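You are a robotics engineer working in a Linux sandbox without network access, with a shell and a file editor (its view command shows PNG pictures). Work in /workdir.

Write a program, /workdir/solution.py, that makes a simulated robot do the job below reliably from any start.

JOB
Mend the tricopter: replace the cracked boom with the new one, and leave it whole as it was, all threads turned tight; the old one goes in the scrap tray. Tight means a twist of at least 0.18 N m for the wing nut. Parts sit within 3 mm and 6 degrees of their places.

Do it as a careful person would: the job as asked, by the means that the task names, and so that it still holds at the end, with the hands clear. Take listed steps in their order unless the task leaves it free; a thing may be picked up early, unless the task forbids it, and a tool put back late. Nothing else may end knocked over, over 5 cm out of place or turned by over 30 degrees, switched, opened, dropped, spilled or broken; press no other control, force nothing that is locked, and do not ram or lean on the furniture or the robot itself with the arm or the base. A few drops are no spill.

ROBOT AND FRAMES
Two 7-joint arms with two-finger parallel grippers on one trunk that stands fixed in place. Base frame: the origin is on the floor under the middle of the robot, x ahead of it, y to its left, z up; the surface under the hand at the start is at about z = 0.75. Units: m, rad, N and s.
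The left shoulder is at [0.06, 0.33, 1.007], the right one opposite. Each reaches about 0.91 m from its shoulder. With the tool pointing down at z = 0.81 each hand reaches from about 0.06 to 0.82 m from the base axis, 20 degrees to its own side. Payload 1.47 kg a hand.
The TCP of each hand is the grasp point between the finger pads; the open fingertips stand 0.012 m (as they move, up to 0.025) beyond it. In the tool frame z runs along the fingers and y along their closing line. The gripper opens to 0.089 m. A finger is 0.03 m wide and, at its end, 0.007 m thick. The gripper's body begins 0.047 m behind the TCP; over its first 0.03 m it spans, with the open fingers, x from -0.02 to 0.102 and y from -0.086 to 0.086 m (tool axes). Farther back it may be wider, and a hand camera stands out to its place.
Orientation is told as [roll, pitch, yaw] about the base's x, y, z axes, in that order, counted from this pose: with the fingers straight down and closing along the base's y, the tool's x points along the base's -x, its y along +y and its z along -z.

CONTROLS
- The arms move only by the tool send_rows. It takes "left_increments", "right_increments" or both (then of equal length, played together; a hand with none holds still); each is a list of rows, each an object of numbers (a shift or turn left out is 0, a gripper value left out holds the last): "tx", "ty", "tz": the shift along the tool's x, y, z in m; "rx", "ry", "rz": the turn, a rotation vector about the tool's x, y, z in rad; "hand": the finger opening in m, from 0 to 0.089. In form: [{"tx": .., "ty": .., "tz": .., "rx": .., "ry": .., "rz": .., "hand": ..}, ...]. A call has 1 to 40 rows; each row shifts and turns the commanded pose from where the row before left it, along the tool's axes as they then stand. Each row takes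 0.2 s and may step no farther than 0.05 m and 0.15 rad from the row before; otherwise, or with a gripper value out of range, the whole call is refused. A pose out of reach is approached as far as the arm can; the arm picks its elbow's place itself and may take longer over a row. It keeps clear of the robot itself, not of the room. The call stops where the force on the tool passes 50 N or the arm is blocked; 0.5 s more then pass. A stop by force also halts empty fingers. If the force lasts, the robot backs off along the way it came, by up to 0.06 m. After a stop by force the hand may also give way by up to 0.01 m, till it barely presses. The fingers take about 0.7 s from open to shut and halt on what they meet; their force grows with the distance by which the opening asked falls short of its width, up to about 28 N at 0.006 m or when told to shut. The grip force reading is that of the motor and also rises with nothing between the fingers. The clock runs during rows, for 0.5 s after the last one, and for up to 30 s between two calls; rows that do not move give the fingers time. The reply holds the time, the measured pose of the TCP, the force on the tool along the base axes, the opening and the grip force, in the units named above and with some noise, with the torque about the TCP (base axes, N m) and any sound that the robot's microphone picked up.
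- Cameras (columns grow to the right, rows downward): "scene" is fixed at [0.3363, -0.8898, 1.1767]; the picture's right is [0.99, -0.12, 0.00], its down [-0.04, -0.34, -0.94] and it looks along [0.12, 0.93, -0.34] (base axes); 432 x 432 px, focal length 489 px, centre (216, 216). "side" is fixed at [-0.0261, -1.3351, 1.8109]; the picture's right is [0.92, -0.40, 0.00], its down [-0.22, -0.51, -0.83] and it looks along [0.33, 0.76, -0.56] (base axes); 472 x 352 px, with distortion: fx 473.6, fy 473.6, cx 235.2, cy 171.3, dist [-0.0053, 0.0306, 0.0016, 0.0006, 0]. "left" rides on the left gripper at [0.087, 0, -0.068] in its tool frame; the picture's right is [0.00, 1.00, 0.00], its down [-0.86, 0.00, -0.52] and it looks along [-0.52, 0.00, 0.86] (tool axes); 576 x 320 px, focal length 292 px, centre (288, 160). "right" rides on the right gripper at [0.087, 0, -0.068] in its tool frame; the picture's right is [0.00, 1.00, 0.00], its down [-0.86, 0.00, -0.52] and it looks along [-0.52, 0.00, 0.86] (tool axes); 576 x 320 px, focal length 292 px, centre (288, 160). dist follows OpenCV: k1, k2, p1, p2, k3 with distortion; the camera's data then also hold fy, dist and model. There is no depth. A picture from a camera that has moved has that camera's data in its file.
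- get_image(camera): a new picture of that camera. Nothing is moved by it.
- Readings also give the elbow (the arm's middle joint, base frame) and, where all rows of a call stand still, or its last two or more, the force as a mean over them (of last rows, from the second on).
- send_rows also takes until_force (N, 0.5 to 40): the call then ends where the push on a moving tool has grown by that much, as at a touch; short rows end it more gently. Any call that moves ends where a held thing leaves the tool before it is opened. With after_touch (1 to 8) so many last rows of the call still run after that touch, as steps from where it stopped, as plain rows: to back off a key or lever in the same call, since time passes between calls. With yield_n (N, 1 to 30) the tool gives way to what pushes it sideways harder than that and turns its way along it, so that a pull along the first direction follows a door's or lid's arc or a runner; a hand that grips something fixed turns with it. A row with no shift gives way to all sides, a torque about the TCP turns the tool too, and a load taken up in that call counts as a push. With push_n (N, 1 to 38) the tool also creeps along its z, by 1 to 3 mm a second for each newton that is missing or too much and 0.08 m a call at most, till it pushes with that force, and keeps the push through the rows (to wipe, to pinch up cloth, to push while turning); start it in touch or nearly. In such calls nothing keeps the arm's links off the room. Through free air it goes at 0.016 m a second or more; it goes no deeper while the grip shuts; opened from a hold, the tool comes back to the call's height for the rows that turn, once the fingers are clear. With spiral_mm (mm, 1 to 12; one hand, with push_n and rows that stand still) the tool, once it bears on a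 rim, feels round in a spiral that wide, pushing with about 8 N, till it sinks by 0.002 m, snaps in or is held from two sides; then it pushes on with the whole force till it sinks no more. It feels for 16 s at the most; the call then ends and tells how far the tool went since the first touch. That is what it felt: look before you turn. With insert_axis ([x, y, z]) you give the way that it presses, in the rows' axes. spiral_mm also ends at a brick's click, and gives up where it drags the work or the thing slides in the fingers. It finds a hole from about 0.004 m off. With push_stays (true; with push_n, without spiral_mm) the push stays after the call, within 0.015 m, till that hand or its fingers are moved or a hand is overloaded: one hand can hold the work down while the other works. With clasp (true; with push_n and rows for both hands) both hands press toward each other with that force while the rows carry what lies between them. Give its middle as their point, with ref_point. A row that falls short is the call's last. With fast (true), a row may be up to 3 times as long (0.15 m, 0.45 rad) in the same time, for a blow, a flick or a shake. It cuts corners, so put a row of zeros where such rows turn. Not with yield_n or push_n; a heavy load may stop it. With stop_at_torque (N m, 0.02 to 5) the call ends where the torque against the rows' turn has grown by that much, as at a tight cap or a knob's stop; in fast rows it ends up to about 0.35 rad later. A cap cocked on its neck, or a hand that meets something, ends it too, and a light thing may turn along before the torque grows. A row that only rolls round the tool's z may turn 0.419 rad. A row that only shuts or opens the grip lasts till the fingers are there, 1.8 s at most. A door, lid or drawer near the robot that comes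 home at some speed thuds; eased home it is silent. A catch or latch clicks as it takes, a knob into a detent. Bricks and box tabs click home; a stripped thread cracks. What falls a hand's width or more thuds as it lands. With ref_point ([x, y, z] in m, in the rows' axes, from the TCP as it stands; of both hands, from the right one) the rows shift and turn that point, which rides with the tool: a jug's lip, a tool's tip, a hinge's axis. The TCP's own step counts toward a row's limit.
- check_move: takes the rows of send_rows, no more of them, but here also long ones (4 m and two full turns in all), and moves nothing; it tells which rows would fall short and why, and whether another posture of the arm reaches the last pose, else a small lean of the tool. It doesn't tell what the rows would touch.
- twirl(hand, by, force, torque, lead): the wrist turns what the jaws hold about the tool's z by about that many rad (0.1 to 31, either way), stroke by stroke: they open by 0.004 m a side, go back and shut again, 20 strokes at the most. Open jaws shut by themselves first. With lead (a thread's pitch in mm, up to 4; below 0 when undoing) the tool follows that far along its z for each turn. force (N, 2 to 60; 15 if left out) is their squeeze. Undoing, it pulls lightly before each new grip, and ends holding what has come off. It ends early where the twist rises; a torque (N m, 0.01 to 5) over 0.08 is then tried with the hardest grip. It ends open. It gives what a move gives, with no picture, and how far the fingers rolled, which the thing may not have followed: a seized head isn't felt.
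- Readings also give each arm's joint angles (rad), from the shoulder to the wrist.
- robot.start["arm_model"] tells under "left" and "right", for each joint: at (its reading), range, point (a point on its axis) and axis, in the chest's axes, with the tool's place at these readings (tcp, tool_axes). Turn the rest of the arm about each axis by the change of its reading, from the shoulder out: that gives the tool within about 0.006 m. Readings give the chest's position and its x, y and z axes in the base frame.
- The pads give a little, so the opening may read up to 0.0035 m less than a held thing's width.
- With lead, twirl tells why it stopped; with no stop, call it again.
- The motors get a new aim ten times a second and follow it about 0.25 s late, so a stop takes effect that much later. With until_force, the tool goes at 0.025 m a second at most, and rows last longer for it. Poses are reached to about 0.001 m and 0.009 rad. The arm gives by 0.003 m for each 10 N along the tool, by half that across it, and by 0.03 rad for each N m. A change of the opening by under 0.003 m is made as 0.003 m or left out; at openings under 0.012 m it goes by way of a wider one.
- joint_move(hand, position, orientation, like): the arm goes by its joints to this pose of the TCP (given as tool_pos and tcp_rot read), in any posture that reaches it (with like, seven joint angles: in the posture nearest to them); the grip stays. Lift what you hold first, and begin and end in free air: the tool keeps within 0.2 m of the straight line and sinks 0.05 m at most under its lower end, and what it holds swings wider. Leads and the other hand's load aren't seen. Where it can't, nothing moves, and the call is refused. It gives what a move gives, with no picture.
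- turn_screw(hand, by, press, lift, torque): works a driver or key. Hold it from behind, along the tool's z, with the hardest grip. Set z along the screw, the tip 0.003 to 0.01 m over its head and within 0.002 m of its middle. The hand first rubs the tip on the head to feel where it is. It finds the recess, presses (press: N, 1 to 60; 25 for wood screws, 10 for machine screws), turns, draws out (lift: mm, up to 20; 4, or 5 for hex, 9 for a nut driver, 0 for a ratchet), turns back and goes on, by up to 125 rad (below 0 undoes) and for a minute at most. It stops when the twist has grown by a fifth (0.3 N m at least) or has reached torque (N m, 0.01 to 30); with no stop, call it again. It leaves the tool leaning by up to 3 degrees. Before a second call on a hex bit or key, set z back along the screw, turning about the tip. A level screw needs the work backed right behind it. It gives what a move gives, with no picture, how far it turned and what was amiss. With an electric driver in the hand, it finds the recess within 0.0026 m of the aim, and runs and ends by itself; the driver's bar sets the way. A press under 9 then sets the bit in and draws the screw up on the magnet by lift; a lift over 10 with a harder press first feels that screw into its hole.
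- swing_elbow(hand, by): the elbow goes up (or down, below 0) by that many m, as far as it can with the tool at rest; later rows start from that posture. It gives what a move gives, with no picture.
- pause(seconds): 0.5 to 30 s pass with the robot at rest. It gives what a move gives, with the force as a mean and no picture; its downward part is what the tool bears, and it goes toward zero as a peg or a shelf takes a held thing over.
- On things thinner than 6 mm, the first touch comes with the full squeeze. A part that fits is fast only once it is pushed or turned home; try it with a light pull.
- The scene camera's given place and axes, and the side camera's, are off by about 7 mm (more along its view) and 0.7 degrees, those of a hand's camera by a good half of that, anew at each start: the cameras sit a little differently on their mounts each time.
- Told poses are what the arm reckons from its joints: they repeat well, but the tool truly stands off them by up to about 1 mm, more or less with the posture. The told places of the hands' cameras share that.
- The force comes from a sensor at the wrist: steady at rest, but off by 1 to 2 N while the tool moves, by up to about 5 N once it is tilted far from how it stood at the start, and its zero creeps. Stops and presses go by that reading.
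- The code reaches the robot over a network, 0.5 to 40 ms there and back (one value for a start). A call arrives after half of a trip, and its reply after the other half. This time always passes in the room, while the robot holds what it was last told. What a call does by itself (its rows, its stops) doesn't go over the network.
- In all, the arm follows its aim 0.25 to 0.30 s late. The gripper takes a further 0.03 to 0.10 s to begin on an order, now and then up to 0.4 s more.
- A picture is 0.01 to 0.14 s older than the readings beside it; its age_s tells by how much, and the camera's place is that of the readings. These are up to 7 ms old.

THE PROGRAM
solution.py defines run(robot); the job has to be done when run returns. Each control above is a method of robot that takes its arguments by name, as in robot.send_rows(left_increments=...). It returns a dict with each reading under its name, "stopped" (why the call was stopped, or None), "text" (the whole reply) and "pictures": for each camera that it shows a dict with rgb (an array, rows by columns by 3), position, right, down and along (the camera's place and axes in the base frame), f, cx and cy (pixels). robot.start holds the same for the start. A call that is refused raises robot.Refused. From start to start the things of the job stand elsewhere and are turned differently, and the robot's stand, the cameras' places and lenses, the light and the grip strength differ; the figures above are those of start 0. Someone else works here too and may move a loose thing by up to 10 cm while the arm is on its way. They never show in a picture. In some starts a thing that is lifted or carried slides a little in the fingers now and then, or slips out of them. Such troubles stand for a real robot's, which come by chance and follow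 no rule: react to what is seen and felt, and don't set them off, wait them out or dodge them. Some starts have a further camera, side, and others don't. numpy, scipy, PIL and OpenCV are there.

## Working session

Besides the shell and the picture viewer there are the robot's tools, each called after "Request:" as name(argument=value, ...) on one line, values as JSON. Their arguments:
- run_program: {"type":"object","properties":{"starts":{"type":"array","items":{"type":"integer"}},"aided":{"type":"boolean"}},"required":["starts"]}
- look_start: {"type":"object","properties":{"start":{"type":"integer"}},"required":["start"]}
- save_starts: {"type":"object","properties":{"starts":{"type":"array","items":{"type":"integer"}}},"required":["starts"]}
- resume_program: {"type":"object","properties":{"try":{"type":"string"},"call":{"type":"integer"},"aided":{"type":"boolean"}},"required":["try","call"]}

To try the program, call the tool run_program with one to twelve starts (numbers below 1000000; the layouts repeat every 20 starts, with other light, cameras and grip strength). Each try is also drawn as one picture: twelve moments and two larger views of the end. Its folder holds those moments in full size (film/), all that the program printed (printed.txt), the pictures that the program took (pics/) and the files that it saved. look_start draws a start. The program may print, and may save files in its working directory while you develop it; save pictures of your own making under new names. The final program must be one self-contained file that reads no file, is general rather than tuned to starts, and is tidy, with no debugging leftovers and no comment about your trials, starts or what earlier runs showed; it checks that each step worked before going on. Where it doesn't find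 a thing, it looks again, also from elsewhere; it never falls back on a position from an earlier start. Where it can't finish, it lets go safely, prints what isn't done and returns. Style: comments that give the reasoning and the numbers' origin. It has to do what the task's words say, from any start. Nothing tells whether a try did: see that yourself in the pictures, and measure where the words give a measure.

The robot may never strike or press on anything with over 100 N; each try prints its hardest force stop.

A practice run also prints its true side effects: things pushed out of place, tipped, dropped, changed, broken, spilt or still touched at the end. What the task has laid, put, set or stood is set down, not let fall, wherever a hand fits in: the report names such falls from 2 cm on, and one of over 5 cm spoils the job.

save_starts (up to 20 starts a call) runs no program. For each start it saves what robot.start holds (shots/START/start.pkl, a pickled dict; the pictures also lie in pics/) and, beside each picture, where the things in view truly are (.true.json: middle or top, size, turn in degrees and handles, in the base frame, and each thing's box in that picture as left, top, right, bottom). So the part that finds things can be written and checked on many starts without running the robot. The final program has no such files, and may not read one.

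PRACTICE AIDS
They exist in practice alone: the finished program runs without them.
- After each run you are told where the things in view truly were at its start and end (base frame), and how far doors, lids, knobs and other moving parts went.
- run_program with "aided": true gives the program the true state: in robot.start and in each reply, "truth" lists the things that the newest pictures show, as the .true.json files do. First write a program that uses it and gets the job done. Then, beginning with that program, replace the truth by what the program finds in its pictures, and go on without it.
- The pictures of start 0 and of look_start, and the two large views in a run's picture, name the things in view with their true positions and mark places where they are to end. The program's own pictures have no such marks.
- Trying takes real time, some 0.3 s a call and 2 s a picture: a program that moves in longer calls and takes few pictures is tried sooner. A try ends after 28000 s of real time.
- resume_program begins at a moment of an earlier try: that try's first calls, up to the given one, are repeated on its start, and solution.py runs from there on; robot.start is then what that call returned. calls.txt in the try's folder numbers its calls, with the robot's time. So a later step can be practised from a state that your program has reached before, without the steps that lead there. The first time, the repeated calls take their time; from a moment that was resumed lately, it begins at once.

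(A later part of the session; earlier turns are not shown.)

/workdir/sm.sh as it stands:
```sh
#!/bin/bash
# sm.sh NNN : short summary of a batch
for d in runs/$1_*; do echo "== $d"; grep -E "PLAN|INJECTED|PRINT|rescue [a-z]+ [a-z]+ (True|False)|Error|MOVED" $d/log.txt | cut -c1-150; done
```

Request:
run_program(starts=[0,11,17,18,21,22,23,24,25,26,28,29], aided=true)

```text
start 0: the program ran to its end; ended at 566 s after 372 calls; force stops 0; side effects: none; picture: runs/043_start0/film.png
truly, at the start (base frame, m): tricopter hub middle [0.412, -0.032, 0.769], turned -110.0 degrees; boom middle [0.51, -0.319, 0.774], turned 38.0 degrees; boom middle [0.515, -0.068, 0.774], turned -20.0 degrees; boom middle [0.425, 0.036, 0.774], turned 100.0 degrees; clamp disc middle [0.44, -0.042, 0.774], turned -110.0 degrees; wing nut middle [0.44, -0.042, 0.791], turned -110.0 degrees; cracked boom middle [0.379, -0.093, 0.774], turned -140.0 degrees; tri scrap top [0.623, 0.141, 0.754], turned 94.0 degrees; scrap tray middle [0.623, 0.141, 0.765], turned 94.0 degrees; leaflet middle [0.85, 0.128, 0.883], turned -81.0 degrees
truly, at the end (base frame, m): tricopter hub middle [0.422, -0.041, 0.769], turned -108.0 degrees; boom middle [0.355, -0.305, 0.774], turned -137.0 degrees; boom middle [0.526, -0.074, 0.774], turned -17.0 degrees; boom middle [0.432, 0.028, 0.774], turned 104.0 degrees; clamp disc middle [0.335, 0.175, 0.756], turned -89.0 degrees; wing nut middle [0.626, -0.188, 0.758], turned -87.0 degrees; cracked boom middle [0.635, 0.141, 0.765], turned 93.0 degrees; tri scrap top [0.623, 0.141, 0.754], turned 94.0 degrees; receiver card middle [0.552, -0.585, 0.775], turned 180.0 degrees; receiver card middle [0.552, -0.623, 0.775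], turned 180.0 degrees; receiver card middle [0.552, -0.661, 0.775], turned 180.0 degrees; card holder middle [0.552, -0.665, 0.757], turned -90.0 degrees; timer cover middle [0.649, -0.645, 0.769], turned -87.0 degrees
Trying again: it slipped out of the fingers
Trying again: it slipped out of the fingers (injected)
Trying again: it slipped out of the fingers
Trying again: it slipped out of the fingers
Trying again: it slipped out of the fingers
Trying again: the hub had been moved
Not done: fit the new boom; put the clamp disc back; screw the wing nut on; turn the clamp disc as it was; tighten the wing nut; check the tricopter

start 11: the program ran to its end; ended at 706 s after 477 calls; force stops 0; side effects: none; picture: runs/043_start11/film.png
truly, at the start (base frame, m): tricopter hub middle [0.684, -0.109, 0.769], turned -48.0 degrees; boom middle [0.521, -0.454, 0.774], turned -11.0 degrees; boom middle [0.765, -0.036, 0.774], turned 42.0 degrees; boom middle [0.63, -0.064, 0.774], turned 162.0 degrees; clamp disc middle [0.705, -0.089, 0.774], turned -48.0 degrees; wing nut middle [0.705, -0.089, 0.791], turned -48.0 degrees; cracked boom middle [0.722, -0.167, 0.774], turned -78.0 degrees; tri scrap top [0.666, 0.182, 0.754], turned -68.0 degrees; scrap tray middle [0.666, 0.182, 0.765], turned -68.0 degrees
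truly, at the end (base frame, m): tricopter hub middle [0.682, -0.109, 0.769], turned -47.0 degrees; boom middle [0.723, -0.167, 0.774], turned -75.0 degrees; boom middle [0.762, -0.036, 0.774], turned 43.0 degrees; boom middle [0.628, -0.066, 0.774], turned 163.0 degrees; clamp disc middle [0.704, -0.089, 0.774], turned -45.0 degrees; wing nut middle [0.704, -0.089, 0.791], turned 82.0 degrees; cracked boom middle [0.664, 0.181, 0.778], turned 112.0 degrees; tri scrap top [0.666, 0.182, 0.754], turned -68.0 degrees
Trying again: it slipped out of the fingers (injected)
Trying again: it slipped out of the fingers
The tricopter is mended.

start 17: the program ran to its end; ended at 575 s after 373 calls; force stops 0; side effects: none; picture: runs/043_start17/film.png
truly, at the start (base frame, m): tricopter hub middle [0.481, -0.093, 0.769], turned -65.0 degrees; boom middle [0.662, -0.209, 0.774], turned 45.0 degrees; boom middle [0.58, -0.047, 0.774], turned 25.0 degrees; boom middle [0.443, -0.035, 0.774], turned 145.0 degrees; clamp disc middle [0.508, -0.081, 0.774], turned -65.0 degrees; wing nut middle [0.508, -0.081, 0.791], turned -65.0 degrees; cracked boom middle [0.501, -0.16, 0.774], turned -95.0 degrees; tri scrap top [0.581, 0.153, 0.754], turned -33.0 degrees; scrap tray middle [0.581, 0.153, 0.765], turned -33.0 degrees
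truly, at the end (base frame, m): tricopter hub middle [0.487, -0.088, 0.769], turned -64.0 degrees; boom middle [0.506, -0.155, 0.774], turned -96.0 degrees; boom middle [0.586, -0.042, 0.774], turned 24.0 degrees; boom middle [0.447, -0.032, 0.774], turned 148.0 degrees; clamp disc middle [0.513, -0.076, 0.774], turned -63.0 degrees; wing nut middle [0.514, -0.076, 0.791], turned 88.0 degrees; cracked boom middle [0.579, 0.155, 0.765], turned 146.0 degrees; tri scrap top [0.581, 0.153, 0.754], turned -33.0 degrees; receiver card middle [0.552, -0.585, 0.775], turned 180.0 degrees; receiver card middle [0.552, -0.623, 0.775], turned 180.0 degrees; receiver card middle [0.552, -0.661, 0.775], turned 180.0 degrees; card holder middle [0.552, -0.665, 0.757], turned -90.0 degrees; timer cover middle [0.649, -0.645, 0.769], turned -87.0 degrees
Trying again: it slipped out of the fingers (injected)
The tricopter is mended.

start 18: the program ran to its end; ended at 404 s after 282 calls; force stops 0; side effects: none; picture: runs/043_start18/film.png
truly, at the start (base frame, m): tricopter hub middle [0.587, 0.078, 0.769], turned -168.0 degrees; boom middle [0.541, -0.334, 0.774], turned -152.0 degrees; boom middle [0.61, -0.029, 0.774], turned -78.0 degrees; boom middle [0.653, 0.102, 0.774], turned 42.0 degrees; clamp disc middle [0.593, 0.049, 0.774], turned -168.0 degrees; wing nut middle [0.593, 0.049, 0.791], turned -168.0 degrees; cracked boom middle [0.518, 0.074, 0.774], turned 162.0 degrees; tri scrap top [0.612, 0.318, 0.754], turned -72.0 degrees; scrap tray middle [0.612, 0.318, 0.765], turned -72.0 degrees
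truly, at the end (base frame, m): tricopter hub middle [0.59, 0.077, 0.769], turned -170.0 degrees; boom middle [0.541, -0.334, 0.774], turned -152.0 degrees; boom middle [0.611, -0.031, 0.774], turned -78.0 degrees; boom middle [0.655, 0.1, 0.774], turned 42.0 degrees; clamp disc middle [0.38, -0.01, 0.756], turned -165.0 degrees; wing nut middle [0.426, -0.091, 0.761], turned -146.0 degrees; cracked boom middle [0.542, 0.145, 0.763], turned 124.0 degrees; tri scrap top [0.612, 0.318, 0.754], turned -72.0 degrees; receiver card middle [0.552, -0.585, 0.775], turned 180.0 degrees; card holder middle [0.552, -0.665, 0.757], turned -90.0 degrees
Trying again: it slipped out of the fingers (injected)
Trying again: the old boom is nowhere to be seen
Trying again: the old boom is nowhere to be seen
Trying again: the hand was stopped: stopped in row 1 (left hand): the held thing left the tool; the commanded pose is now the measured one
Not done: lay the cracked boom in the scrap tray; fit the new boom; put the clamp disc back; screw the wing nut on; turn the clamp disc as it was; tighten the wing nut; check the tricopter

start 21: the program ran to its end; ended at 592 s after 381 calls; force stops 0; side effects: none; picture: runs/043_start21/film.png
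truly, at the start (base frame, m): tricopter hub middle [0.65, -0.199, 0.769], turned -99.0 degrees; boom middle [0.684, -0.387, 0.774], turned -161.0 degrees; boom middle [0.757, -0.216, 0.774], turned -9.0 degrees; boom middle [0.651, -0.129, 0.774], turned 111.0 degrees; clamp disc middle [0.679, -0.203, 0.774], turned -99.0 degrees; wing nut middle [0.679, -0.203, 0.791], turned -99.0 degrees; cracked boom middle [0.629, -0.265, 0.774], turned -129.0 degrees; tri scrap top [0.68, 0.148, 0.754], turned -101.0 degrees
truly, at the end (base frame, m): tricopter hub middle [0.647, -0.2, 0.769], turned -99.0 degrees; boom middle [0.627, -0.266, 0.774], turned -128.0 degrees; boom middle [0.755, -0.216, 0.774], turned -9.0 degrees; boom middle [0.648, -0.13, 0.774], turned 110.0 degrees; clamp disc middle [0.676, -0.204, 0.774], turned -100.0 degrees; wing nut middle [0.676, -0.205, 0.791], turned -107.0 degrees; cracked boom middle [0.695, 0.151, 0.765], turned 77.0 degrees; tri scrap top [0.68, 0.148, 0.754], turned -101.0 degrees
Trying again: it slipped out of the fingers (injected)
The tricopter is mended.

start 22: the program ran to its end; ended at 714 s after 460 calls; force stops 0; side effects: none; picture: runs/043_start22/film.png
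truly, at the start (base frame, m): tricopter hub middle [0.476, -0.065, 0.769], turned -107.0 degrees; boom middle [0.585, -0.264, 0.774], turned 135.0 degrees; boom middle [0.58, -0.097, 0.774], turned -17.0 degrees; boom middle [0.486, 0.004, 0.774], turned 103.0 degrees; clamp disc middle [0.504, -0.074, 0.774], turned -107.0 degrees; wing nut middle [0.504, -0.074, 0.791], turned -107.0 degrees; cracked boom middle [0.446, -0.128, 0.774], turned -137.0 degrees; tri scrap top [0.609, 0.187, 0.754], turned -100.0 degrees; scrap tray middle [0.609, 0.187, 0.765], turned -100.0 degrees
truly, at the end (base frame, m): tricopter hub middle [0.477, -0.065, 0.769], turned -105.0 degrees; boom middle [0.449, -0.129, 0.774], turned -135.0 degrees; boom middle [0.582, -0.096, 0.774], turned -17.0 degrees; boom middle [0.486, 0.004, 0.774], turned 103.0 degrees; clamp disc middle [0.506, -0.073, 0.774], turned -106.0 degrees; wing nut middle [0.342, 0.059, 0.761], turned 56.0 degrees; cracked boom middle [0.61, 0.187, 0.778], turned 80.0 degrees; tri scrap top [0.609, 0.187, 0.754], turned -100.0 degrees
Trying again: it slipped out of the fingers
Trying again: it slipped out of the fingers (injected)
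Trying again: the wing nut could not be gripped
Trying again: the wing nut could not be gripped
Trying again: the wing nut could not be gripped
Trying again: the wing nut could not be gripped
Not done: screw the wing nut on; turn the clamp disc as it was; tighten the wing nut; check the tricopter

start 23: the program ran to its end; ended at 395 s after 269 calls; force stops 0; side effects: none; picture: runs/043_start23/film.png
truly, at the start (base frame, m): tricopter hub middle [0.51, -0.155, 0.769], turned -102.0 degrees; boom middle [0.641, -0.018, 0.774], turned 154.0 degrees; boom middle [0.616, -0.177, 0.774], turned -12.0 degrees; boom middle [0.514, -0.086, 0.774], turned 108.0 degrees; clamp disc middle [0.539, -0.161, 0.774], turned -102.0 degrees; wing nut middle [0.539, -0.161, 0.791], turned -102.0 degrees; cracked boom middle [0.486, -0.22, 0.774], turned -132.0 degrees; tri scrap top [0.732, 0.245, 0.754], turned -112.0 degrees; receiver card middle [0.602, -0.635, 0.775], turned 180.0 degrees; scrap tray middle [0.732, 0.245, 0.765], turned -112.0 degrees
truly, at the end (base frame, m): tricopter hub middle [0.508, -0.153, 0.769], turned -102.0 degrees; boom middle [0.512, -0.144, 0.782], turned -141.0 degrees; boom middle [0.615, -0.176, 0.774], turned -12.0 degrees; boom middle [0.513, -0.084, 0.774], turned 108.0 degrees; clamp disc middle [0.636, -0.38, 0.756], turned -155.0 degrees; wing nut middle [0.565, -0.212, 0.757], turned -146.0 degrees; cracked boom middle [0.732, 0.24, 0.778], turned -112.0 degrees; tri scrap top [0.733, 0.245, 0.754], turned -112.0 degrees
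Trying again: it slipped out of the fingers
Trying again: it slipped out of the fingers
Trying again: it slipped out of the fingers
Trying again: it slipped out of the fingers (injected)
Trying again: the right hand cannot reach there
While clearing the hands: the right hand cannot reach there
Trying again: the right hand cannot reach there
Not done: fit the new boom; put the clamp disc back; screw the wing nut on; turn the clamp disc as it was; tighten the wing nut; check the tricopter

start 24: the program ran to its end; ended at 483 s after 326 calls; force stops 0; side effects: none; picture: runs/043_start24/film.png
truly, at the start (base frame, m): tricopter hub middle [0.543, -0.132, 0.769], turned -144.0 degrees; boom middle [0.673, -0.412, 0.774], turned 113.0 degrees; boom middle [0.608, -0.22, 0.774], turned -54.0 degrees; boom middle [0.593, -0.083, 0.774], turned 66.0 degrees; clamp disc middle [0.561, -0.156, 0.774], turned -144.0 degrees; wing nut middle [0.561, -0.156, 0.791], turned -144.0 degrees; cracked boom middle [0.482, -0.164, 0.774], turned -174.0 degrees; tri scrap top [0.525, 0.119, 0.754], turned -92.0 degrees; scrap tray middle [0.525, 0.119, 0.765], turned -92.0 degrees
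truly, at the end (base frame, m): tricopter hub middle [0.543, -0.133, 0.769], turned -143.0 degrees; boom middle [0.482, -0.166, 0.774], turned -173.0 degrees; boom middle [0.609, -0.22, 0.774], turned -53.0 degrees; boom middle [0.592, -0.083, 0.774], turned 67.0 degrees; clamp disc middle [0.561, -0.156, 0.774], turned -141.0 degrees; wing nut middle [0.561, -0.156, 0.791], turned -92.0 degrees; cracked boom middle [0.525, 0.117, 0.778], turned -92.0 degrees; tri scrap top [0.526, 0.119, 0.754], turned -92.0 degrees; receiver card middle [0.552, -0.735, 0.775], turned 180.0 degrees
Trying again: it slipped out of the fingers (injected)
The tricopter is mended.

start 25: the program ran to its end; ended at 640 s after 431 calls; force stops 0; side effects: none; picture: runs/043_start25/film.png
truly, at the start (base frame, m): tricopter hub middle [0.428, -0.039, 0.769], turned -90.0 degrees; boom middle [0.591, -0.405, 0.774], turned -139.0 degrees; boom middle [0.537, -0.039, 0.774], turned 0.0 degrees; boom middle [0.417, 0.03, 0.774], turned 120.0 degrees; clamp disc middle [0.457, -0.039, 0.774], turned -90.0 degrees; wing nut middle [0.457, -0.039, 0.791], turned -90.0 degrees; cracked boom middle [0.417, -0.108, 0.774], turned -120.0 degrees; tri scrap top [0.617, 0.16, 0.754], turned 137.0 degrees; scrap tray middle [0.617, 0.16, 0.765], turned 137.0 degrees
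truly, at the end (base frame, m): tricopter hub middle [0.431, -0.041, 0.769], turned -90.0 degrees; boom middle [0.421, -0.11, 0.774], turned -119.0 degrees; boom middle [0.54, -0.041, 0.774], turned 1.0 degrees; boom middle [0.42, 0.027, 0.774], turned 121.0 degrees; clamp disc middle [0.46, -0.041, 0.774], turned -90.0 degrees; wing nut middle [0.46, -0.042, 0.791], turned -92.0 degrees; cracked boom middle [0.625, 0.169, 0.765], turned 135.0 degrees; tri scrap top [0.617, 0.16, 0.754], turned 137.0 degrees; receiver card middle [0.602, -0.635, 0.775], turned 180.0 degrees; receiver card middle [0.602, -0.673, 0.775], turned 180.0 degrees; receiver card middle [0.602, -0.711, 0.775], turned 180.0 degrees
Trying again: it slipped out of the fingers
Trying again: it slipped out of the fingers (injected)
Trying again: it slipped out of the fingers
The tricopter is mended.

start 26: the program ran to its end; ended at 545 s after 367 calls; force stops 0; side effects: none; picture: runs/043_start26/film.png
truly, at the start (base frame, m): tricopter hub middle [0.563, -0.224, 0.769], turned -142.0 degrees; boom middle [0.695, -0.467, 0.774], turned 128.0 degrees; boom middle [0.629, -0.31, 0.774], turned -52.0 degrees; boom middle [0.611, -0.174, 0.774], turned 68.0 degrees; clamp disc middle [0.581, -0.247, 0.774], turned -142.0 degrees; wing nut middle [0.581, -0.247, 0.791], turned -142.0 degrees; cracked boom middle [0.502, -0.258, 0.774], turned -172.0 degrees; tri scrap top [0.485, 0.076, 0.754], turned -126.0 degrees; scrap tray middle [0.485, 0.076, 0.765], turned -126.0 degrees
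truly, at the end (base frame, m): tricopter hub middle [0.561, -0.223, 0.769], turned -141.0 degrees; boom middle [0.501, -0.259, 0.774], turned -170.0 degrees; boom middle [0.63, -0.308, 0.774], turned -51.0 degrees; boom middle [0.609, -0.172, 0.774], turned 68.0 degrees; clamp disc middle [0.58, -0.246, 0.774], turned -141.0 degrees; wing nut middle [0.58, -0.246, 0.791], turned -108.0 degrees; cracked boom middle [0.484, 0.077, 0.778], turned -126.0 degrees; tri scrap top [0.485, 0.076, 0.754], turned -126.0 degrees
Trying again: it slipped out of the fingers (injected)
The tricopter is mended.

start 28: the program ran to its end; ended at 1205 s after 810 calls; force stops 0; side effects: none; picture: runs/043_start28/film.png
truly, at the start (base frame, m): tricopter hub middle [0.553, -0.086, 0.769], turned -63.0 degrees; boom middle [0.555, -0.423, 0.774], turned 5.0 degrees; boom middle [0.65, -0.036, 0.774], turned 27.0 degrees; boom middle [0.512, -0.03, 0.774], turned 147.0 degrees; clamp disc middle [0.579, -0.073, 0.774], turned -63.0 degrees; wing nut middle [0.579, -0.073, 0.791], turned -63.0 degrees; cracked boom middle [0.576, -0.152, 0.774], turned -93.0 degrees; tri scrap top [0.646, 0.136, 0.754], turned -90.0 degrees; scrap tray middle [0.646, 0.136, 0.765], turned -90.0 degrees
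truly, at the end (base frame, m): tricopter hub middle [0.554, -0.088, 0.769], turned -62.0 degrees; boom middle [0.578, -0.153, 0.774], turned -91.0 degrees; boom middle [0.65, -0.037, 0.774], turned 28.0 degrees; boom middle [0.513, -0.031, 0.774], turned 147.0 degrees; clamp disc middle [0.631, -0.306, 0.777], turned -150.0 degrees; wing nut middle [0.458, -0.256, 0.761], turned 11.0 degrees; cracked boom middle [0.643, 0.129, 0.778], turned 91.0 degrees; tri scrap top [0.646, 0.136, 0.754], turned -90.0 degrees
Trying again: it slipped out of the fingers (injected)
Trying again: the clamp disc is nowhere to be seen
Trying again: the clamp disc is nowhere to be seen
Trying again: the clamp disc is nowhere to be seen
Trying again: the clamp disc is nowhere to be seen
Not done: put the clamp disc back; screw the wing nut on; turn the clamp disc as it was; tighten the wing nut; check the tricopter

start 29: the program ran to its end; ended at 515 s after 350 calls; force stops 0; side effects: none; picture: runs/043_start29/film.png
truly, at the start (base frame, m): tricopter hub middle [0.449, -0.025, 0.769], turned -33.0 degrees; boom middle [0.699, -0.203, 0.774], turned -5.0 degrees; boom middle [0.509, 0.066, 0.774], turned 57.0 degrees; boom middle [0.386, 0.004, 0.774], turned 177.0 degrees; clamp disc middle [0.465, 0.0, 0.774], turned -33.0 degrees; wing nut middle [0.465, 0.0, 0.791], turned -33.0 degrees; cracked boom middle [0.501, -0.071, 0.774], turned -63.0 degrees; tri scrap top [0.67, 0.256, 0.754], turned -60.0 degrees; scrap tray middle [0.67, 0.256, 0.765], turned -60.0 degrees
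truly, at the end (base frame, m): tricopter hub middle [0.452, -0.022, 0.769], turned -33.0 degrees; boom middle [0.504, -0.068, 0.774], turned -63.0 degrees; boom middle [0.512, 0.069, 0.774], turned 57.0 degrees; boom middle [0.389, 0.006, 0.774], turned 179.0 degrees; clamp disc middle [0.468, 0.003, 0.774], turned -34.0 degrees; wing nut middle [0.468, 0.003, 0.791], turned 98.0 degrees; cracked boom middle [0.672, 0.252, 0.778], turned 120.0 degrees; tri scrap top [0.67, 0.255, 0.754], turned -60.0 degrees; receiver card middle [0.602, -0.635, 0.775], turned 180.0 degrees; receiver card middle [0.602, -0.673, 0.775], turned 180.0 degrees; receiver card middle [0.602, -0.711, 0.775], turned 180.0 degrees
Trying again: it slipped out of the fingers (injected)
The tricopter is mended.
```

```bash
cd /workdir && ./sm.sh 043
```

```text
== runs/043_start0
  2     4 PLAN [('scrap_old_boom', ('across_tray', 'park')), 0.0009313677449702684, np.int64(1)]
109   171 PRINT Trying again: it slipped out of the fingers
144   231   rescue wing nut True
179   280 INJECTED old boom
179   280 PRINT Trying again: it slipped out of the fingers (injected)
211   334   rescue old boom True
215   339 MOVED tricopter hub [0.411, -0.032, 0.769] [0.422, -0.041, 0.769]
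245   388 PRINT Trying again: it slipped out of the fingers
289   449 PRINT Trying again: it slipped out of the fingers
336   518 PRINT Trying again: it slipped out of the fingers
369   562 PRINT Trying again: the hub had been moved
371   564 PRINT Not done: fit the new boom; put the clamp disc back; screw the wing nut on; turn the clamp disc as it was; tighten the wing nut; check
== runs/043_start11
  2     4 PLAN [('take_nut_off', ('park',)), 0.4947077435893048, np.int64(0)]
 94   157 INJECTED wing nut
 94   157 PRINT Trying again: it slipped out of the fingers (injected)
123   201   rescue wing nut True
145   236   rescue wing nut True
228   350 PRINT Trying again: it slipped out of the fingers
476   704 PRINT The tricopter is mended.
== runs/043_start17
  2     4 PLAN [('scrap_old_boom', ('across_tray', 'park')), 0.1991482144250789, np.int64(1)]
123   199 INJECTED old boom
123   199 PRINT Trying again: it slipped out of the fingers (injected)
155   259   rescue old boom True
372   573 PRINT The tricopter is mended.
== runs/043_start18
  2     4 PLAN [('scrap_old_boom', ('across_tray', 'park')), 0.14613088115442507, np.int64(1)]
149   228 INJECTED old boom
149   228 PRINT Trying again: it slipped out of the fingers (injected)
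168   252   rescue old boom False
201   293 PRINT Trying again: the old boom is nowhere to be seen
219   316   rescue old boom False
252   357 PRINT Trying again: the old boom is nowhere to be seen
277   397 PRINT Trying again: the hand was stopped: stopped in row 1 (left hand): the held thing left the tool; the commanded pose is now the measured
281   402 PRINT Not done: lay the cracked boom in the scrap tray; fit the new boom; put the clamp disc back; screw the wing nut on; turn the clamp dis
== runs/043_start21
  2     4 PLAN [('scrap_old_boom', ('lift',)), 0.6864856277295601, np.int64(1)]
122   196 INJECTED old boom
122   196 PRINT Trying again: it slipped out of the fingers (injected)
155   257   rescue old boom True
380   590 PRINT The tricopter is mended.
== runs/043_start22
  2     4 PLAN [('put_disc_back', ('over_hub',)), 0.02651481251773835, np.int64(0)]
110   176 PRINT Trying again: it slipped out of the fingers
199   299 INJECTED clamp disc
199   299 PRINT Trying again: it slipped out of the fingers (injected)
278   419 PRINT Trying again: the wing nut could not be gripped
336   514 PRINT Trying again: the wing nut could not be gripped
394   610 PRINT Trying again: the wing nut could not be gripped
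457   710 PRINT Trying again: the wing nut could not be gripped
459   712 PRINT Not done: screw the wing nut on; turn the clamp disc as it was; tighten the wing nut; check the tricopter
== runs/043_start23
  2     9 PLAN [('fit_new_boom', ('over_hub',)), 0.8166905560832487, np.int64(0)]
 87   151 PRINT Trying again: it slipped out of the fingers
146   235 PRINT Trying again: it slipped out of the fingers
195   301 PRINT Trying again: it slipped out of the fingers
208   318 INJECTED new boom
208   318 PRINT Trying again: it slipped out of the fingers (injected)
236   357   rescue new boom True
252   377 PRINT Trying again: the right hand cannot reach there
260   384 PRINT While clearing the hands: the right hand cannot reach there
266   390 PRINT Trying again: the right hand cannot reach there
268   392 PRINT Not done: fit the new boom; put the clamp disc back; screw the wing nut on; turn the clamp disc as it was; tighten the wing nut; check
== runs/043_start24
  2     4 PLAN [('fit_new_boom', ('over_hub',)), 0.6519606314337476, np.int64(0)]
153   243 INJECTED new boom
153   243 PRINT Trying again: it slipped out of the fingers (injected)
325   480 PRINT The tricopter is mended.
== runs/043_start25
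  2     4 PLAN [('scrap_old_boom', ('lift',)), 0.5982046782871768, np.int64(0)]
113   181 PRINT Trying again: it slipped out of the fingers
154   235 INJECTED old boom
154   235 PRINT Trying again: it slipped out of the fingers (injected)
181   274 PRINT Trying again: it slipped out of the fingers
214   334   rescue old boom True
430   638 PRINT The tricopter is mended.
== runs/043_start26
  2     8 PLAN [('put_disc_back', ('over_hub',)), 0.6390462406015492, np.int64(1)]
173   270 INJECTED clamp disc
173   270 PRINT Trying again: it slipped out of the fingers (injected)
208   323   rescue clamp disc True
366   542 PRINT The tricopter is mended.
== runs/043_start28
  2     4 PLAN [('take_disc_off', ('park',)), 0.6932995442617387, np.int64(1)]
117   190 INJECTED clamp disc
117   190 PRINT Trying again: it slipped out of the fingers (injected)
240   374   rescue clamp disc True
266   424   rescue clamp disc True
292   475   rescue clamp disc True
353   537 PRINT Trying again: the clamp disc is nowhere to be seen
387   592   rescue clamp disc True
415   642   rescue clamp disc True
443   693   rescue clamp disc True
506   759 PRINT Trying again: the clamp disc is nowhere to be seen
537   814   rescue clamp disc True
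565   865   rescue clamp disc True
593   916   rescue clamp disc True
655   977 PRINT Trying again: the clamp disc is nowhere to be seen
689  1032   rescue clamp disc True
718  1084   rescue clamp disc True
744  1132   rescue clamp disc True
807  1200 PRINT Trying again: the clamp disc is nowhere to be seen
809  1202 PRINT Not done: put the clamp disc back; screw the wing nut on; turn the clamp disc as it was; tighten the wing nut; check the tricopter
== runs/043_start29
  2     4 PLAN [('scrap_old_boom', ('lift',)), 0.41707646900536577, np.int64(0)]
145   223 INJECTED old boom
145   223 PRINT Trying again: it slipped out of the fingers (injected)
349   512 PRINT The tricopter is mended.
```

```bash
cd /workdir; cat lg.sh; echo; W=170 ./lg.sh 043_start0 232 256; echo ...; W=170 ./lg.sh 043_start0 280 292; echo ...; W=170 ./lg.sh 043_start0 326 372
```

```text
#!/bin/bash
# lg.sh run [from] [to] : compact log
awk -v a=${2:-0} -v b=${3:-9999} '$1>=a && $1<=b' runs/$1/log.txt | grep -v ' pic ' | sed 's/take_nut_off>//; s/take_disc_off>//; s/scrap_old_boom>//g; s/fit_new_boom>//; s/put_disc_back>//; s/screw_nut_on>//; s/survey>//; s/, /,/g; s/array//; s/np.float64//; s/  */ /g' | cut -c1-${W:-150}

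232 372 l across_tray 12 p [0.5923,0.1394,0.8749] y -3.047 q7 0.529 F [0.4,-0.3,-0.2] T 0.0 g 0.036 Ey 0.297 
234 372 spy tray (([0.6215,0.1408,0.7499]),-85.9,(1.0)) err [-1.5 -0.2] 0.1 tilt 0 z [0.75,0.78]
235 374 l joint fetch>reach_for>withdraw [0.3784,0.2985,1.2] E [-0.0139,0.2998,1.294] [-0.24 -0.44 0.22 1.77 0.1 1.8 0.4 ] 
236 378 r joint fetch>reach_for [0.5046,-0.3232,0.9149] E [0.1059,-0.329,1.3011] [-0.09 -0.02 0.11 2.22 0. 0.94 2.48] 
237 379 r fetch>reach_for 2 p [0.5057,-0.3234,0.8556] y 0.683 q7 2.473 F [0.3,0.0,-0.1] T 0.01 g 0.0356 
238 379 spy new boom (([ 0.4647,-0.3556, 0.7499]),38.8,(1.0)) err [ 0.8 -0.5] 0.8 tilt 0 z [0.749,0.798]
239 380 r fetch>reach_for 2 p [0.5053,-0.3234,0.828] y 0.683 q7 2.48 F [0.3,-0.1,-0.1] T 0.01 g 0.0356 
240 380 r fetch>reach_for 1 p [0.5042,-0.3232,0.828] y 0.674 q7 2.503 F [0.1,0.2,-0.3] T 0.02 g 0.0356 
241 383 r fetch>reach_for 11 p [0.5041,-0.3238,0.779] y 0.674 q7 2.489 F [0.4,0.1,-0.1] T 0.01 g 0.0356 
242 383 spy new boom (([ 0.4644,-0.3557, 0.7499]),38.7,(1.0)) err [ 0.5 -0.7] 0.7 tilt 0 z [0.749,0.798]
243 384 r fetch 1 p [0.5042,-0.3238,0.779] y 0.674 q7 2.487 F [0.17,0.0,-0.11] T 0.0 g 0.012 
243 384 inside new boom [-51.0736 0. -28.9566] -7.318364664277155e-17
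244 386 r lift 8 p [0.5037,-0.3234,0.8346] y 0.674 q7 2.487 F [-0.1,-0.2,-0.9] T 0.01 g 0.012 
245 388 r over_hub 23 p [0.4855,-0.2836,0.8349] y 1.202 q7 2.058 F [0.0,-0.2,-0.2] T 0.0 g 0.0 STOP stopped in row 4 (right hand): the held heard: thud
245 388 PRINT Trying again: it slipped out of the fingers
247 390 r recover 1 p [0.4855,-0.2836,0.8349] y 1.199 q7 2.058 F [0.19,-0.03,-0.21] T 0.01 g 0.03 
248 391 r recover 3 p [0.4857,-0.2839,0.885] y 1.199 q7 2.049 F [0.1,0.1,-0.3] T 0.0 g 0.03 
250 394 r fetch>reach_for 1 p [0.4855,-0.2836,0.855] y 1.199 q7 2.056 F [0.2,-0.3,-0.2] T 0.02 g 0.036 
251 394 spy new boom None truth [ 0.4739 -0.3796 0.761 ] tilt 96 z [0.736,0.786]
252 395 r fetch>reach_for>sight>search>around 2 p [0.4848,-0.2838,0.8751] y 1.199 q7 2.053 F [0.2,0.2,-0.5] T 0.0 g 0.036 
253 396 r fetch>reach_for>sight>search>around 3 p [0.4762,-0.2937,0.9594] y 0.913 q7 2.306 F [0.1,0.1,-0.3] T 0.0 g 0.0797 
254 396 spy new boom None truth [ 0.4739 -0.3796 0.761 ] tilt 96 z [0.736,0.786]
255 400 r fetch>reach_for>sight>search>around 12 p [0.5034,-0.2899,0.9594] y 2.468 q7 0.766 F [-0.1,0.0,-0.2] T 0.02 g 0.0799 
...
280 439 r fetch>reach_for 11 p [0.5158,-0.4666,0.8549] y 0.902 q7 1.792 F [0.4,0.1,-0.3] T 0.01 g 0.036 
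282 440 spy new boom (([ 0.4843,-0.5067, 0.7499]),52.0,(1.0)) err [-0.6 -0.6] 0.0 tilt 0 z [0.749,0.798]
283 440 r fetch>reach_for 2 p [0.5154,-0.4662,0.8271] y 0.911 q7 1.74 F [0.2,0.1,0.1] T 0.01 g 0.036 
284 441 r fetch>reach_for 1 p [0.5151,-0.4663,0.8283] y 0.911 q7 1.742 F [0.0,0.0,-0.1] T 0.02 g 0.036 
285 444 r fetch>reach_for 11 p [0.5157,-0.467,0.7792] y 0.911 q7 1.651 F [0.4,0.0,0.0] T 0.01 g 0.036 
286 444 spy new boom (([ 0.4849,-0.5068, 0.7499]),52.4,(1.0)) err [-0.1 -0.7] 0.4 tilt 0 z [0.749,0.798]
287 445 r fetch 1 p [0.5157,-0.4669,0.7793] y 0.903 q7 1.66 F [0.3,0.13,0.09] T 0.01 g 0.012 
287 445 inside new boom [-50.4854 0. -29.2602] -4.336808689942018e-17
288 447 r lift 8 p [0.5152,-0.4665,0.8362] y 0.903 q7 1.765 F [0.3,-0.2,-0.8] T 0.0 g 0.012 
289 449 r over_hub 22 p [0.4811,-0.3563,0.8354] y 1.757 q7 1.283 F [0.4,-0.1,-0.4] T 0.02 g 0.0 STOP stopped in row 7 (right hand): the held heard: thud
289 449 PRINT Trying again: it slipped out of the fingers
291 451 r recover 1 p [0.4811,-0.3563,0.8353] y 1.757 q7 1.283 F [0.22,-0.22,-0.25] T 0.02 g 0.03 
292 452 r recover 3 p [0.4812,-0.3561,0.8851] y 1.756 q7 1.354 F [0.3,0.1,-0.4] T 0.01 g 0.03 
...
326 506 r fetch>reach_for 11 p [0.609,-0.372,0.8549] y -2.698 q7 -0.574 F [0.5,0.0,-0.2] T 0.01 g 0.036 
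328 507 spy new boom (([ 0.6541,-0.351 , 0.7499]),-155.1,(1.0)) err [-0.9 -0.7] -0.1 tilt 0 z [0.749,0.798]
329 508 r fetch>reach_for 2 p [0.6088,-0.3724,0.8278] y -2.709 q7 -0.569 F [0.1,-0.3,0.0] T 0.02 g 0.036 
330 508 r fetch>reach_for 1 p [0.6074,-0.372,0.8286] y -2.709 q7 -0.579 F [0.1,0.0,-0.3] T 0.02 g 0.036 
331 511 r fetch>reach_for 11 p [0.6081,-0.3716,0.7793] y -2.709 q7 -0.607 F [0.3,0.1,-0.2] T 0.01 g 0.036 
332 511 spy new boom (([ 0.6545,-0.3504, 0.7499]),-154.7,(1.0)) err [-0.5 -0.1] 0.3 tilt 0 z [0.749,0.798]
333 512 r fetch>reach_for 1 p [0.6079,-0.3728,0.7796] y -2.695 q7 -0.611 F [0.1,-0.1,-0.2] T 0.01 g 0.036 
334 513 r fetch 1 p [0.6079,-0.3729,0.7795] y -2.695 q7 -0.611 F [0.4,-0.09,-0.28] T 0.02 g 0.012 
334 513 inside new boom [-51.9884 0. -29.1954] 8.413408858487514e-17
335 515 r lift 8 p [0.6082,-0.3724,0.8354] y -2.695 q7 -0.59 F [0.3,-0.1,-1.0] T 0.0 g 0.012 
336 518 r over_hub 15 p [0.4535,-0.1657,0.8354] y -2.482 q7 -0.26 F [0.2,-0.5,-0.3] T 0.01 g 0.0 STOP stopped in row 11 (right hand): the held
336 518 PRINT Trying again: it slipped out of the fingers
338 520 r recover 1 p [0.4534,-0.1656,0.8355] y -2.48 q7 -0.264 F [0.42,-0.08,-0.22] T 0.0 g 0.03 
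339 521 r recover 3 p [0.4534,-0.1652,0.8851] y -2.48 q7 -0.264 F [0.5,-0.2,-0.1] T 0.01 g 0.03 
341 523 r fetch>reach_for 1 p [0.4531,-0.166,0.8548] y -2.48 q7 -0.264 F [0.5,0.0,-0.3] T 0.01 g 0.036 
342 523 spy new boom None truth [ 0.5377 -0.1777 0.774 ] tilt 0 z [0.749,0.798]
343 525 r fetch>reach_for>sight>search>around 2 p [0.4537,-0.1656,0.8753] y -2.48 q7 -0.264 F [0.4,-0.2,-0.3] T 0.01 g 0.036 
344 528 r fetch>reach_for>sight>search>around 15 p [0.4293,-0.1616,0.96] y -0.405 q7 -2.295 F [0.2,0.1,-0.5] T 0.01 g 0.0804 
346 529 spy new boom (([ 0.5377,-0.1775, 0.7499]),-150.6,(1.0)) err [0. 0.3] -0.6 tilt 0 z [0.749,0.798]
347 533 r fetch>reach_for 16 p [0.4934,-0.2026,0.8548] y -2.636 q7 -0.22 F [0.3,0.2,0.0] T 0.01 g 0.0364 
349 534 spy new boom (([ 0.5377,-0.1779, 0.7499]),-150.1,(1.0)) err [ 0.1 -0.2] -0.1 tilt 0 z [0.749,0.798]
350 535 r fetch>reach_for 2 p [0.4933,-0.2036,0.8279] y -2.625 q7 -0.237 F [0.6,-0.2,0.0] T 0.01 g 0.0364 
351 536 r fetch>reach_for 1 p [0.4934,-0.2034,0.8279] y -2.614 q7 -0.258 F [0.5,0.1,0.0] T 0.03 g 0.0364 
352 539 r fetch>reach_for 11 p [0.4943,-0.2033,0.779] y -2.614 q7 -0.269 F [0.3,0.0,-0.2] T 0.02 g 0.0364 
353 539 spy new boom (([ 0.5378,-0.1776, 0.7499]),-150.1,(1.0)) err [0.1 0.2] -0.1 tilt 0 z [0.749,0.798]
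354 540 r fetch 1 p [0.4941,-0.2033,0.7788] y -2.616 q7 -0.269 F [0.27,-0.14,-0.16] T 0.01 g 0.012 
354 540 inside new boom [-50.6802 0. -28.8598] -8.673617379884035e-18
355 542 r lift 8 p [0.4936,-0.2036,0.8355] y -2.616 q7 -0.257 F [0.3,-0.1,-0.9] T 0.01 g 0.012 
356 544 r over_hub 7 p [0.3957,-0.0823,0.8351] y -2.395 q7 -0.105 F [0.5,-0.3,-0.9] T 0.01 g 0.012 
358 545 spy hub None truth [ 0.4503 -0.0502 0.769 ] tilt 0 z [0.75,0.788]
359 546 r over_hub>search>put_aside>lift 1 p [0.3953,-0.0827,0.8356] y -2.396 q7 -0.106 F [0.3,-0.1,-0.8] T 0.01 g 0.012 
360 548 r over_hub>search>put_aside>park 9 p [0.3599,-0.3004,0.8343] y -2.396 q7 -0.565 F [0.4,-0.1,-1.1] T 0.02 g 0.012 
362 554 r over_hub>search>put_aside>park>set_down 24 p [0.3605,-0.3,0.779] y -2.396 q7 -0.597 F [0.6,-0.2,-0.1] T 0.02 g 0.012 STOP stopped in row 21 (right hand): the fo
363 555 r over_hub>search>put_aside>park>set_down 1 p [0.3605,-0.3,0.779] y -2.396 q7 -0.599 F [0.36,-0.08,-0.13] T 0.01 g 0.036 
364 556 r over_hub>search>put_aside>park 4 p [0.3611,-0.3002,0.8559] y -2.396 q7 -0.562 F [0.6,-0.1,0.4] T 0.01 g 0.036 
365 556 spy new boom (([ 0.3983,-0.2657, 0.7499]),-137.5,(1.0)) err [ 0.5 -0.5] -0.5 tilt 0 z [0.749,0.798]
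366 557 r over_hub>search>search>around 2 p [0.3606,-0.3001,0.875] y -2.396 q7 -0.56 F [0.2,0.3,-0.4] T 0.0 g 0.036 
367 561 r over_hub>search>search>around 17 p [0.4214,-0.039,0.9603] y -0.143 q7 -2.32 F [0.5,-0.1,-0.2] T 0.0 g 0.0799 
369 562 spy hub (([ 0.45 ,-0.049 , 0.7499]),-137.2,(1.0)) err [-0.3 1.2] 0.8 tilt 0 z [0.75,0.788]
369 562 PRINT Trying again: the hub had been moved
371 564 PRINT Not done: fit the new boom; put the clamp disc back; screw the wing nut on; turn the clamp disc as it was; tighten the wing nut; check the tricopter
372 566 r joint finish>withdraw [0.3407,-0.4836,1.0499] E [-0.0149,-0.2469,1.2829] [-0.74 -0.56 0.19 2.3 0.1 1.39 -2.42] 
```

```bash
cd /workdir && for d in runs/0[2-4]*; do n=$(grep -c "PRINT.*slipped out of the fingers$" $d/log.txt 2>/dev/null); [ "$n" != "0" ] && [ -n "$n" ] && echo -n "$(basename $d):$n  "; done; echo; W=170 ./lg.sh 043_start23 80 88;  W=170 ./lg.sh 043_start23 140 147; W=170 ./lg.sh 043_start23 188 209; W=190 ./lg.sh 043_start23 228 268
```

```text
022_start29:1  027_start24:1  027_start32:1  027_start35:1  027_start36:1  032_start23:1  032_start24:1  032_start37:1  034_start11:3  036_start0:2  036_start10:1  036_start11:1  036_start13:2  038_start10:2  043_start0:4  043_start11:1  043_start22:1  043_start23:3  043_start25:2  
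 80 138 r unscrew>regrip 1 p [0.5378,-0.1606,0.8227] y 1.806 q7 1.648 F [0.12,-0.03,-0.3] T 0.0 g 0.004 
 81 140 r unscrew 9 p [0.5374,-0.1601,0.8231] y -1.337 q7 -1.306 F [-1.4,-0.3,6.8] T -0.01 g 0.004 
 82 142 r unscrew>nut_comes_off>nut_holds 7 p [0.5373,-0.1601,0.8257] y -1.337 q7 -1.311 F [0.07,-0.17,-0.45] T 0.01 g 0.004 
 83 145 r unscrew>nut_comes_off>nut_holds 8 p [0.5375,-0.1601,0.8316] y -1.337 q7 -1.316 F [-0.1,-0.19,-0.23] T 0.0 g 0.004 
 84 147 r unscrew>nut_comes_off>nut_holds 8 p [0.5378,-0.1608,0.8375] y -1.337 q7 -1.323 F [0.08,-0.14,-0.43] T 0.01 g 0.004 
 85 149 r unscrew>nut_comes_off>nut_holds 7 p [0.5379,-0.1606,0.8429] y -1.337 q7 -1.328 F [0.25,0.0,-0.57] T 0.01 g 0.004 
 86 149 r lift 1 p [0.5379,-0.1606,0.8429] y -1.337 q7 -1.328 F [0.2,0.0,-0.7] T 0.01 g 0.004 
 87 151 r park 14 p [0.5514,-0.2304,0.8427] y -1.951 q7 -0.901 F [-0.3,-0.3,-0.5] T 0.0 g 0.0 STOP stopped in row 5 (right hand): the held 
 87 151 PRINT Trying again: it slipped out of the fingers
140 225 l lift 8 p [0.4666,0.0786,0.836] y -2.983 q7 0.759 F [0.2,0.1,-0.6] T -0.01 g 0.0119 Ey 0.2792 
141 228 l across_tray 12 p [0.7034,0.2596,0.834] y 2.765 q7 -0.215 F [-0.1,-0.2,-0.8] T -0.01 g 0.0119 Ey 0.3193 
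143 229 spy tray (([0.7323,0.2381,0.7501]),68.4,(1.0)) err [ 0.3 -6.9] 0.4 tilt 0 z [0.75,0.78]
144 231 l scrap_old_boom 6 p [0.5802,0.3103,0.8354] y 2.827 q7 -0.239 F [-0.1,-0.1,-0.2] T 0.0 g 0.0119 Ey 0.335 
146 235 l scrap_old_boom 12 p [0.5807,0.3096,0.8349] y -1.861 q7 1.281 F [0.4,0.1,-0.2] T 0.0 g 0.0 Ey 0.3141 STOP stopped in row 12 (left hand): the held 
146 235 PRINT Trying again: it slipped out of the fingers
189 294 spy new boom (([ 0.6937,-0.0442, 0.7501]),153.2,(1.0)) err [ 0.1 -0.6] -0.8 tilt 0 z [0.749,0.798]
190 295 r fetch>reach_for 2 p [0.6475,-0.0197,0.8279] y 2.668 q7 0.836 F [-0.3,-0.5,-0.5] T 0.01 g 0.036 
191 295 r fetch>reach_for 1 p [0.6479,-0.0209,0.8283] y 2.677 q7 0.827 F [-0.2,0.1,-0.6] T 0.01 g 0.036 
192 298 r fetch>reach_for 11 p [0.6484,-0.0212,0.7795] y 2.677 q7 0.819 F [-0.1,-0.3,-0.7] T 0.01 g 0.036 
193 298 spy new boom (([ 0.6936,-0.044 , 0.7501]),153.5,(1.0)) err [ 0. -0.4] -0.5 tilt 0 z [0.749,0.798]
194 299 r fetch 1 p [0.6484,-0.0213,0.7795] y 2.677 q7 0.819 F [-0.02,-0.35,-0.43] T 0.01 g 0.0119 
194 299 inside new boom [-50.5346 0. -29.4599] 6.158268339717665e-17
195 301 r lift 8 p [0.6482,-0.0216,0.8311] y 2.677 q7 0.829 F [-0.1,-0.1,-0.6] T 0.01 g 0.0 STOP stopped in row 8 (right hand): the held heard: thud
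195 301 PRINT Trying again: it slipped out of the fingers
197 303 r recover 1 p [0.6482,-0.0217,0.831] y 2.677 q7 0.829 F [-0.04,-0.13,-0.49] T 0.01 g 0.03 
198 304 r recover 3 p [0.6485,-0.0217,0.8859] y 2.677 q7 0.843 F [0.1,-0.4,0.2] T 0.01 g 0.03 
200 307 r fetch>reach_for 1 p [0.6476,-0.0215,0.8555] y 2.677 q7 0.838 F [0.0,-0.2,-0.3] T 0.01 g 0.036 
201 307 spy new boom (([ 0.7034,-0.0475, 0.7501]),153.9,(1.0)) err [ 0.3 -0.8] -1.1 tilt 0 z [0.749,0.798]
202 308 r fetch>reach_for 2 p [0.6579,-0.0251,0.8278] y 2.686 q7 0.813 F [0.1,-0.2,-0.4] T 0.01 g 0.036 
203 311 r fetch>reach_for 11 p [0.6573,-0.0244,0.7792] y 2.686 q7 0.808 F [-0.4,-0.3,0.0] T 0.01 g 0.036 
204 311 spy new boom (([ 0.7034,-0.0472, 0.7501]),154.4,(1.0)) err [ 0.4 -0.5] -0.6 tilt 0 z [0.749,0.798]
205 312 r fetch 1 p [0.6574,-0.0244,0.7792] y 2.686 q7 0.808 F [-0.15,-0.39,-0.07] T 0.01 g 0.0119 
205 312 inside new boom [-51.2868 0. -29.1607] -9.020562075079397e-17
206 314 r lift 8 p [0.6577,-0.0251,0.8356] y 2.686 q7 0.82 F [0.1,-0.3,-1.3] T 0.0 g 0.0119 
207 317 r over_hub 9 p [0.5303,-0.1686,0.8355] y -2.548 q7 -0.298 F [0.3,-0.1,-0.2] T 0.01 g 0.0419 
208 318 r over_hub 4 p [0.5304,-0.1685,0.8354] y -2.548 q7 -0.298 F [0.15,-0.05,-0.2] T 0.01 g 0.0 
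208 318 INJECTED new boom
208 318 PRINT Trying again: it slipped out of the fingers (injected)
228 345 r fetch>reach_for>sight>search>rescue 9 p [0.5488,-0.0965,0.8551] y 2.267 q7 1.314 F [-0.6,-0.1,-0.2] T 0.01 g 0.0307 
230 347 r fetch>reach_for>sight>search>rescue 1 p [0.5487,-0.0968,0.8555] y 2.267 q7 1.318 F [0.0,-0.2,-0.2] T 0.01 g 0.0307 
231 348 r fetch>reach_for>sight>search>rescue 4 p [0.5491,-0.0962,0.8551] y 2.267 q7 1.318 F [-0.17,-0.23,-0.24] T 0.0 g 0.0307 
232 351 r fetch>reach_for>sight>search>rescue 13 p [0.5488,-0.0965,0.7948] y 2.267 q7 1.318 F [-0.3,-0.4,-0.1] T 0.01 g 0.0307 
233 353 r fetch>reach_for>sight>search>rescue 6 p [0.5488,-0.0964,0.7948] y 2.269 q7 1.318 F [-0.17,-0.46,-0.25] T 0.01 g 0.0 
234 355 r fetch>reach_for>sight>search>rescue 5 p [0.5491,-0.0963,0.8026] y 2.269 q7 1.318 F [-0.2,-0.1,-0.6] T 0.0 g 0.0 
235 356 r fetch>reach_for>sight>search>rescue 5 p [0.5491,-0.0963,0.7951] y 2.269 q7 1.318 F [-0.3,-0.2,-0.4] T 0.01 g 0.0 
236 357 r fetch>reach_for>sight>search>rescue 1 p [0.5491,-0.0963,0.7951] y 2.269 q7 1.318 F [-0.15,-0.35,-0.32] T 0.01 g 0.0307 
236 357 rescue new boom True
237 359 r fetch>reach_for>sight>search>around 6 p [0.5483,-0.0962,0.875] y 2.269 q7 1.318 F [-0.4,-0.4,-0.3] T 0.01 g 0.0307 
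238 361 r fetch>reach_for>sight>search>around 8 p [0.5136,-0.1709,0.9593] y 1.155 q7 2.32 F [-0.1,-0.1,-0.4] T 0.01 g 0.0805 
240 362 spy new boom None truth [ 0.5575 -0.1072 0.782 ] tilt 55 z [0.749,0.815]
241 365 r fetch>reach_for>sight>search>around 12 p [0.5407,-0.161,0.9602] y 2.71 q7 0.761 F [-0.3,-0.3,-0.1] T 0.01 g 0.0805 
243 366 spy new boom None truth [ 0.5575 -0.1072 0.782 ] tilt 55 z [0.749,0.815]
244 369 r fetch>reach_for>sight>search>around 12 p [0.5303,-0.1344,0.96] y -1.969 q7 -0.771 F [-0.2,-0.6,-0.3] T 0.01 g 0.0805 
246 370 spy new boom (([ 0.7589,-0.159 , 0.7572]),-90.5,(-0.09)) err [201.1 4.8] -78.5 tilt 0 z [0.75,0.798]
247 373 r fetch>reach_for 9 p [0.7737,-0.2576,0.8649] y -3.049 q7 -0.019 F [-0.5,-0.8,-0.6] T 0.01 g 0.0446 
249 375 r fetch>reach_for 1 p [0.7737,-0.2574,0.8652] y -3.047 q7 -0.021 F [-0.2,-0.4,-0.5] T 0.01 g 0.0446 
251 376 r fetch>reach_for 1 p [0.7739,-0.2589,0.8641] y -3.056 q7 -0.016 F [0.2,-0.6,-0.3] T 0.01 g 0.0446 
252 377 PRINT Trying again: the right hand cannot reach there
254 379 r recover 1 p [0.774,-0.2588,0.8641] y -3.056 q7 -0.016 F [0.06,-0.64,-0.39] T 0.01 g 0.0564 
255 380 r recover 2 p [0.7722,-0.259,0.8739] y -3.056 q7 -0.01 F [-0.3,-0.4,-0.3] T 0.01 g 0.0564 
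257 382 r recover 1 p [0.771,-0.2583,0.8765] y -3.056 q7 -0.01 F [-0.2,-0.3,-0.4] T 0.0 g 0.0564 
259 384 r recover 1 p [0.7711,-0.2587,0.8783] y -3.056 q7 -0.005 F [-0.3,-0.6,-0.1] T 0.01 g 0.0564 
260 384 PRINT While clearing the hands: the right hand cannot reach there
261 385 r fetch>reach_for 2 p [0.7706,-0.259,0.8878] y -3.056 q7 -0.003 F [-0.2,-0.4,-0.2] T 0.0 g 0.0564 
263 387 r fetch>reach_for 2 p [0.7695,-0.2591,0.8935] y -3.056 q7 -0.003 F [-0.2,-0.5,-0.5] T 0.01 g 0.0564 
265 389 r fetch>reach_for 2 p [0.7688,-0.2592,0.8977] y -3.056 q7 -0.002 F [-0.3,-0.5,-0.2] T 0.01 g 0.0564 
266 390 PRINT Trying again: the right hand cannot reach there
268 392 PRINT Not done: fit the new boom; put the clamp disc back; screw the wing nut on; turn the clamp disc as it was; tighten the wing nut; check the tricopter
```

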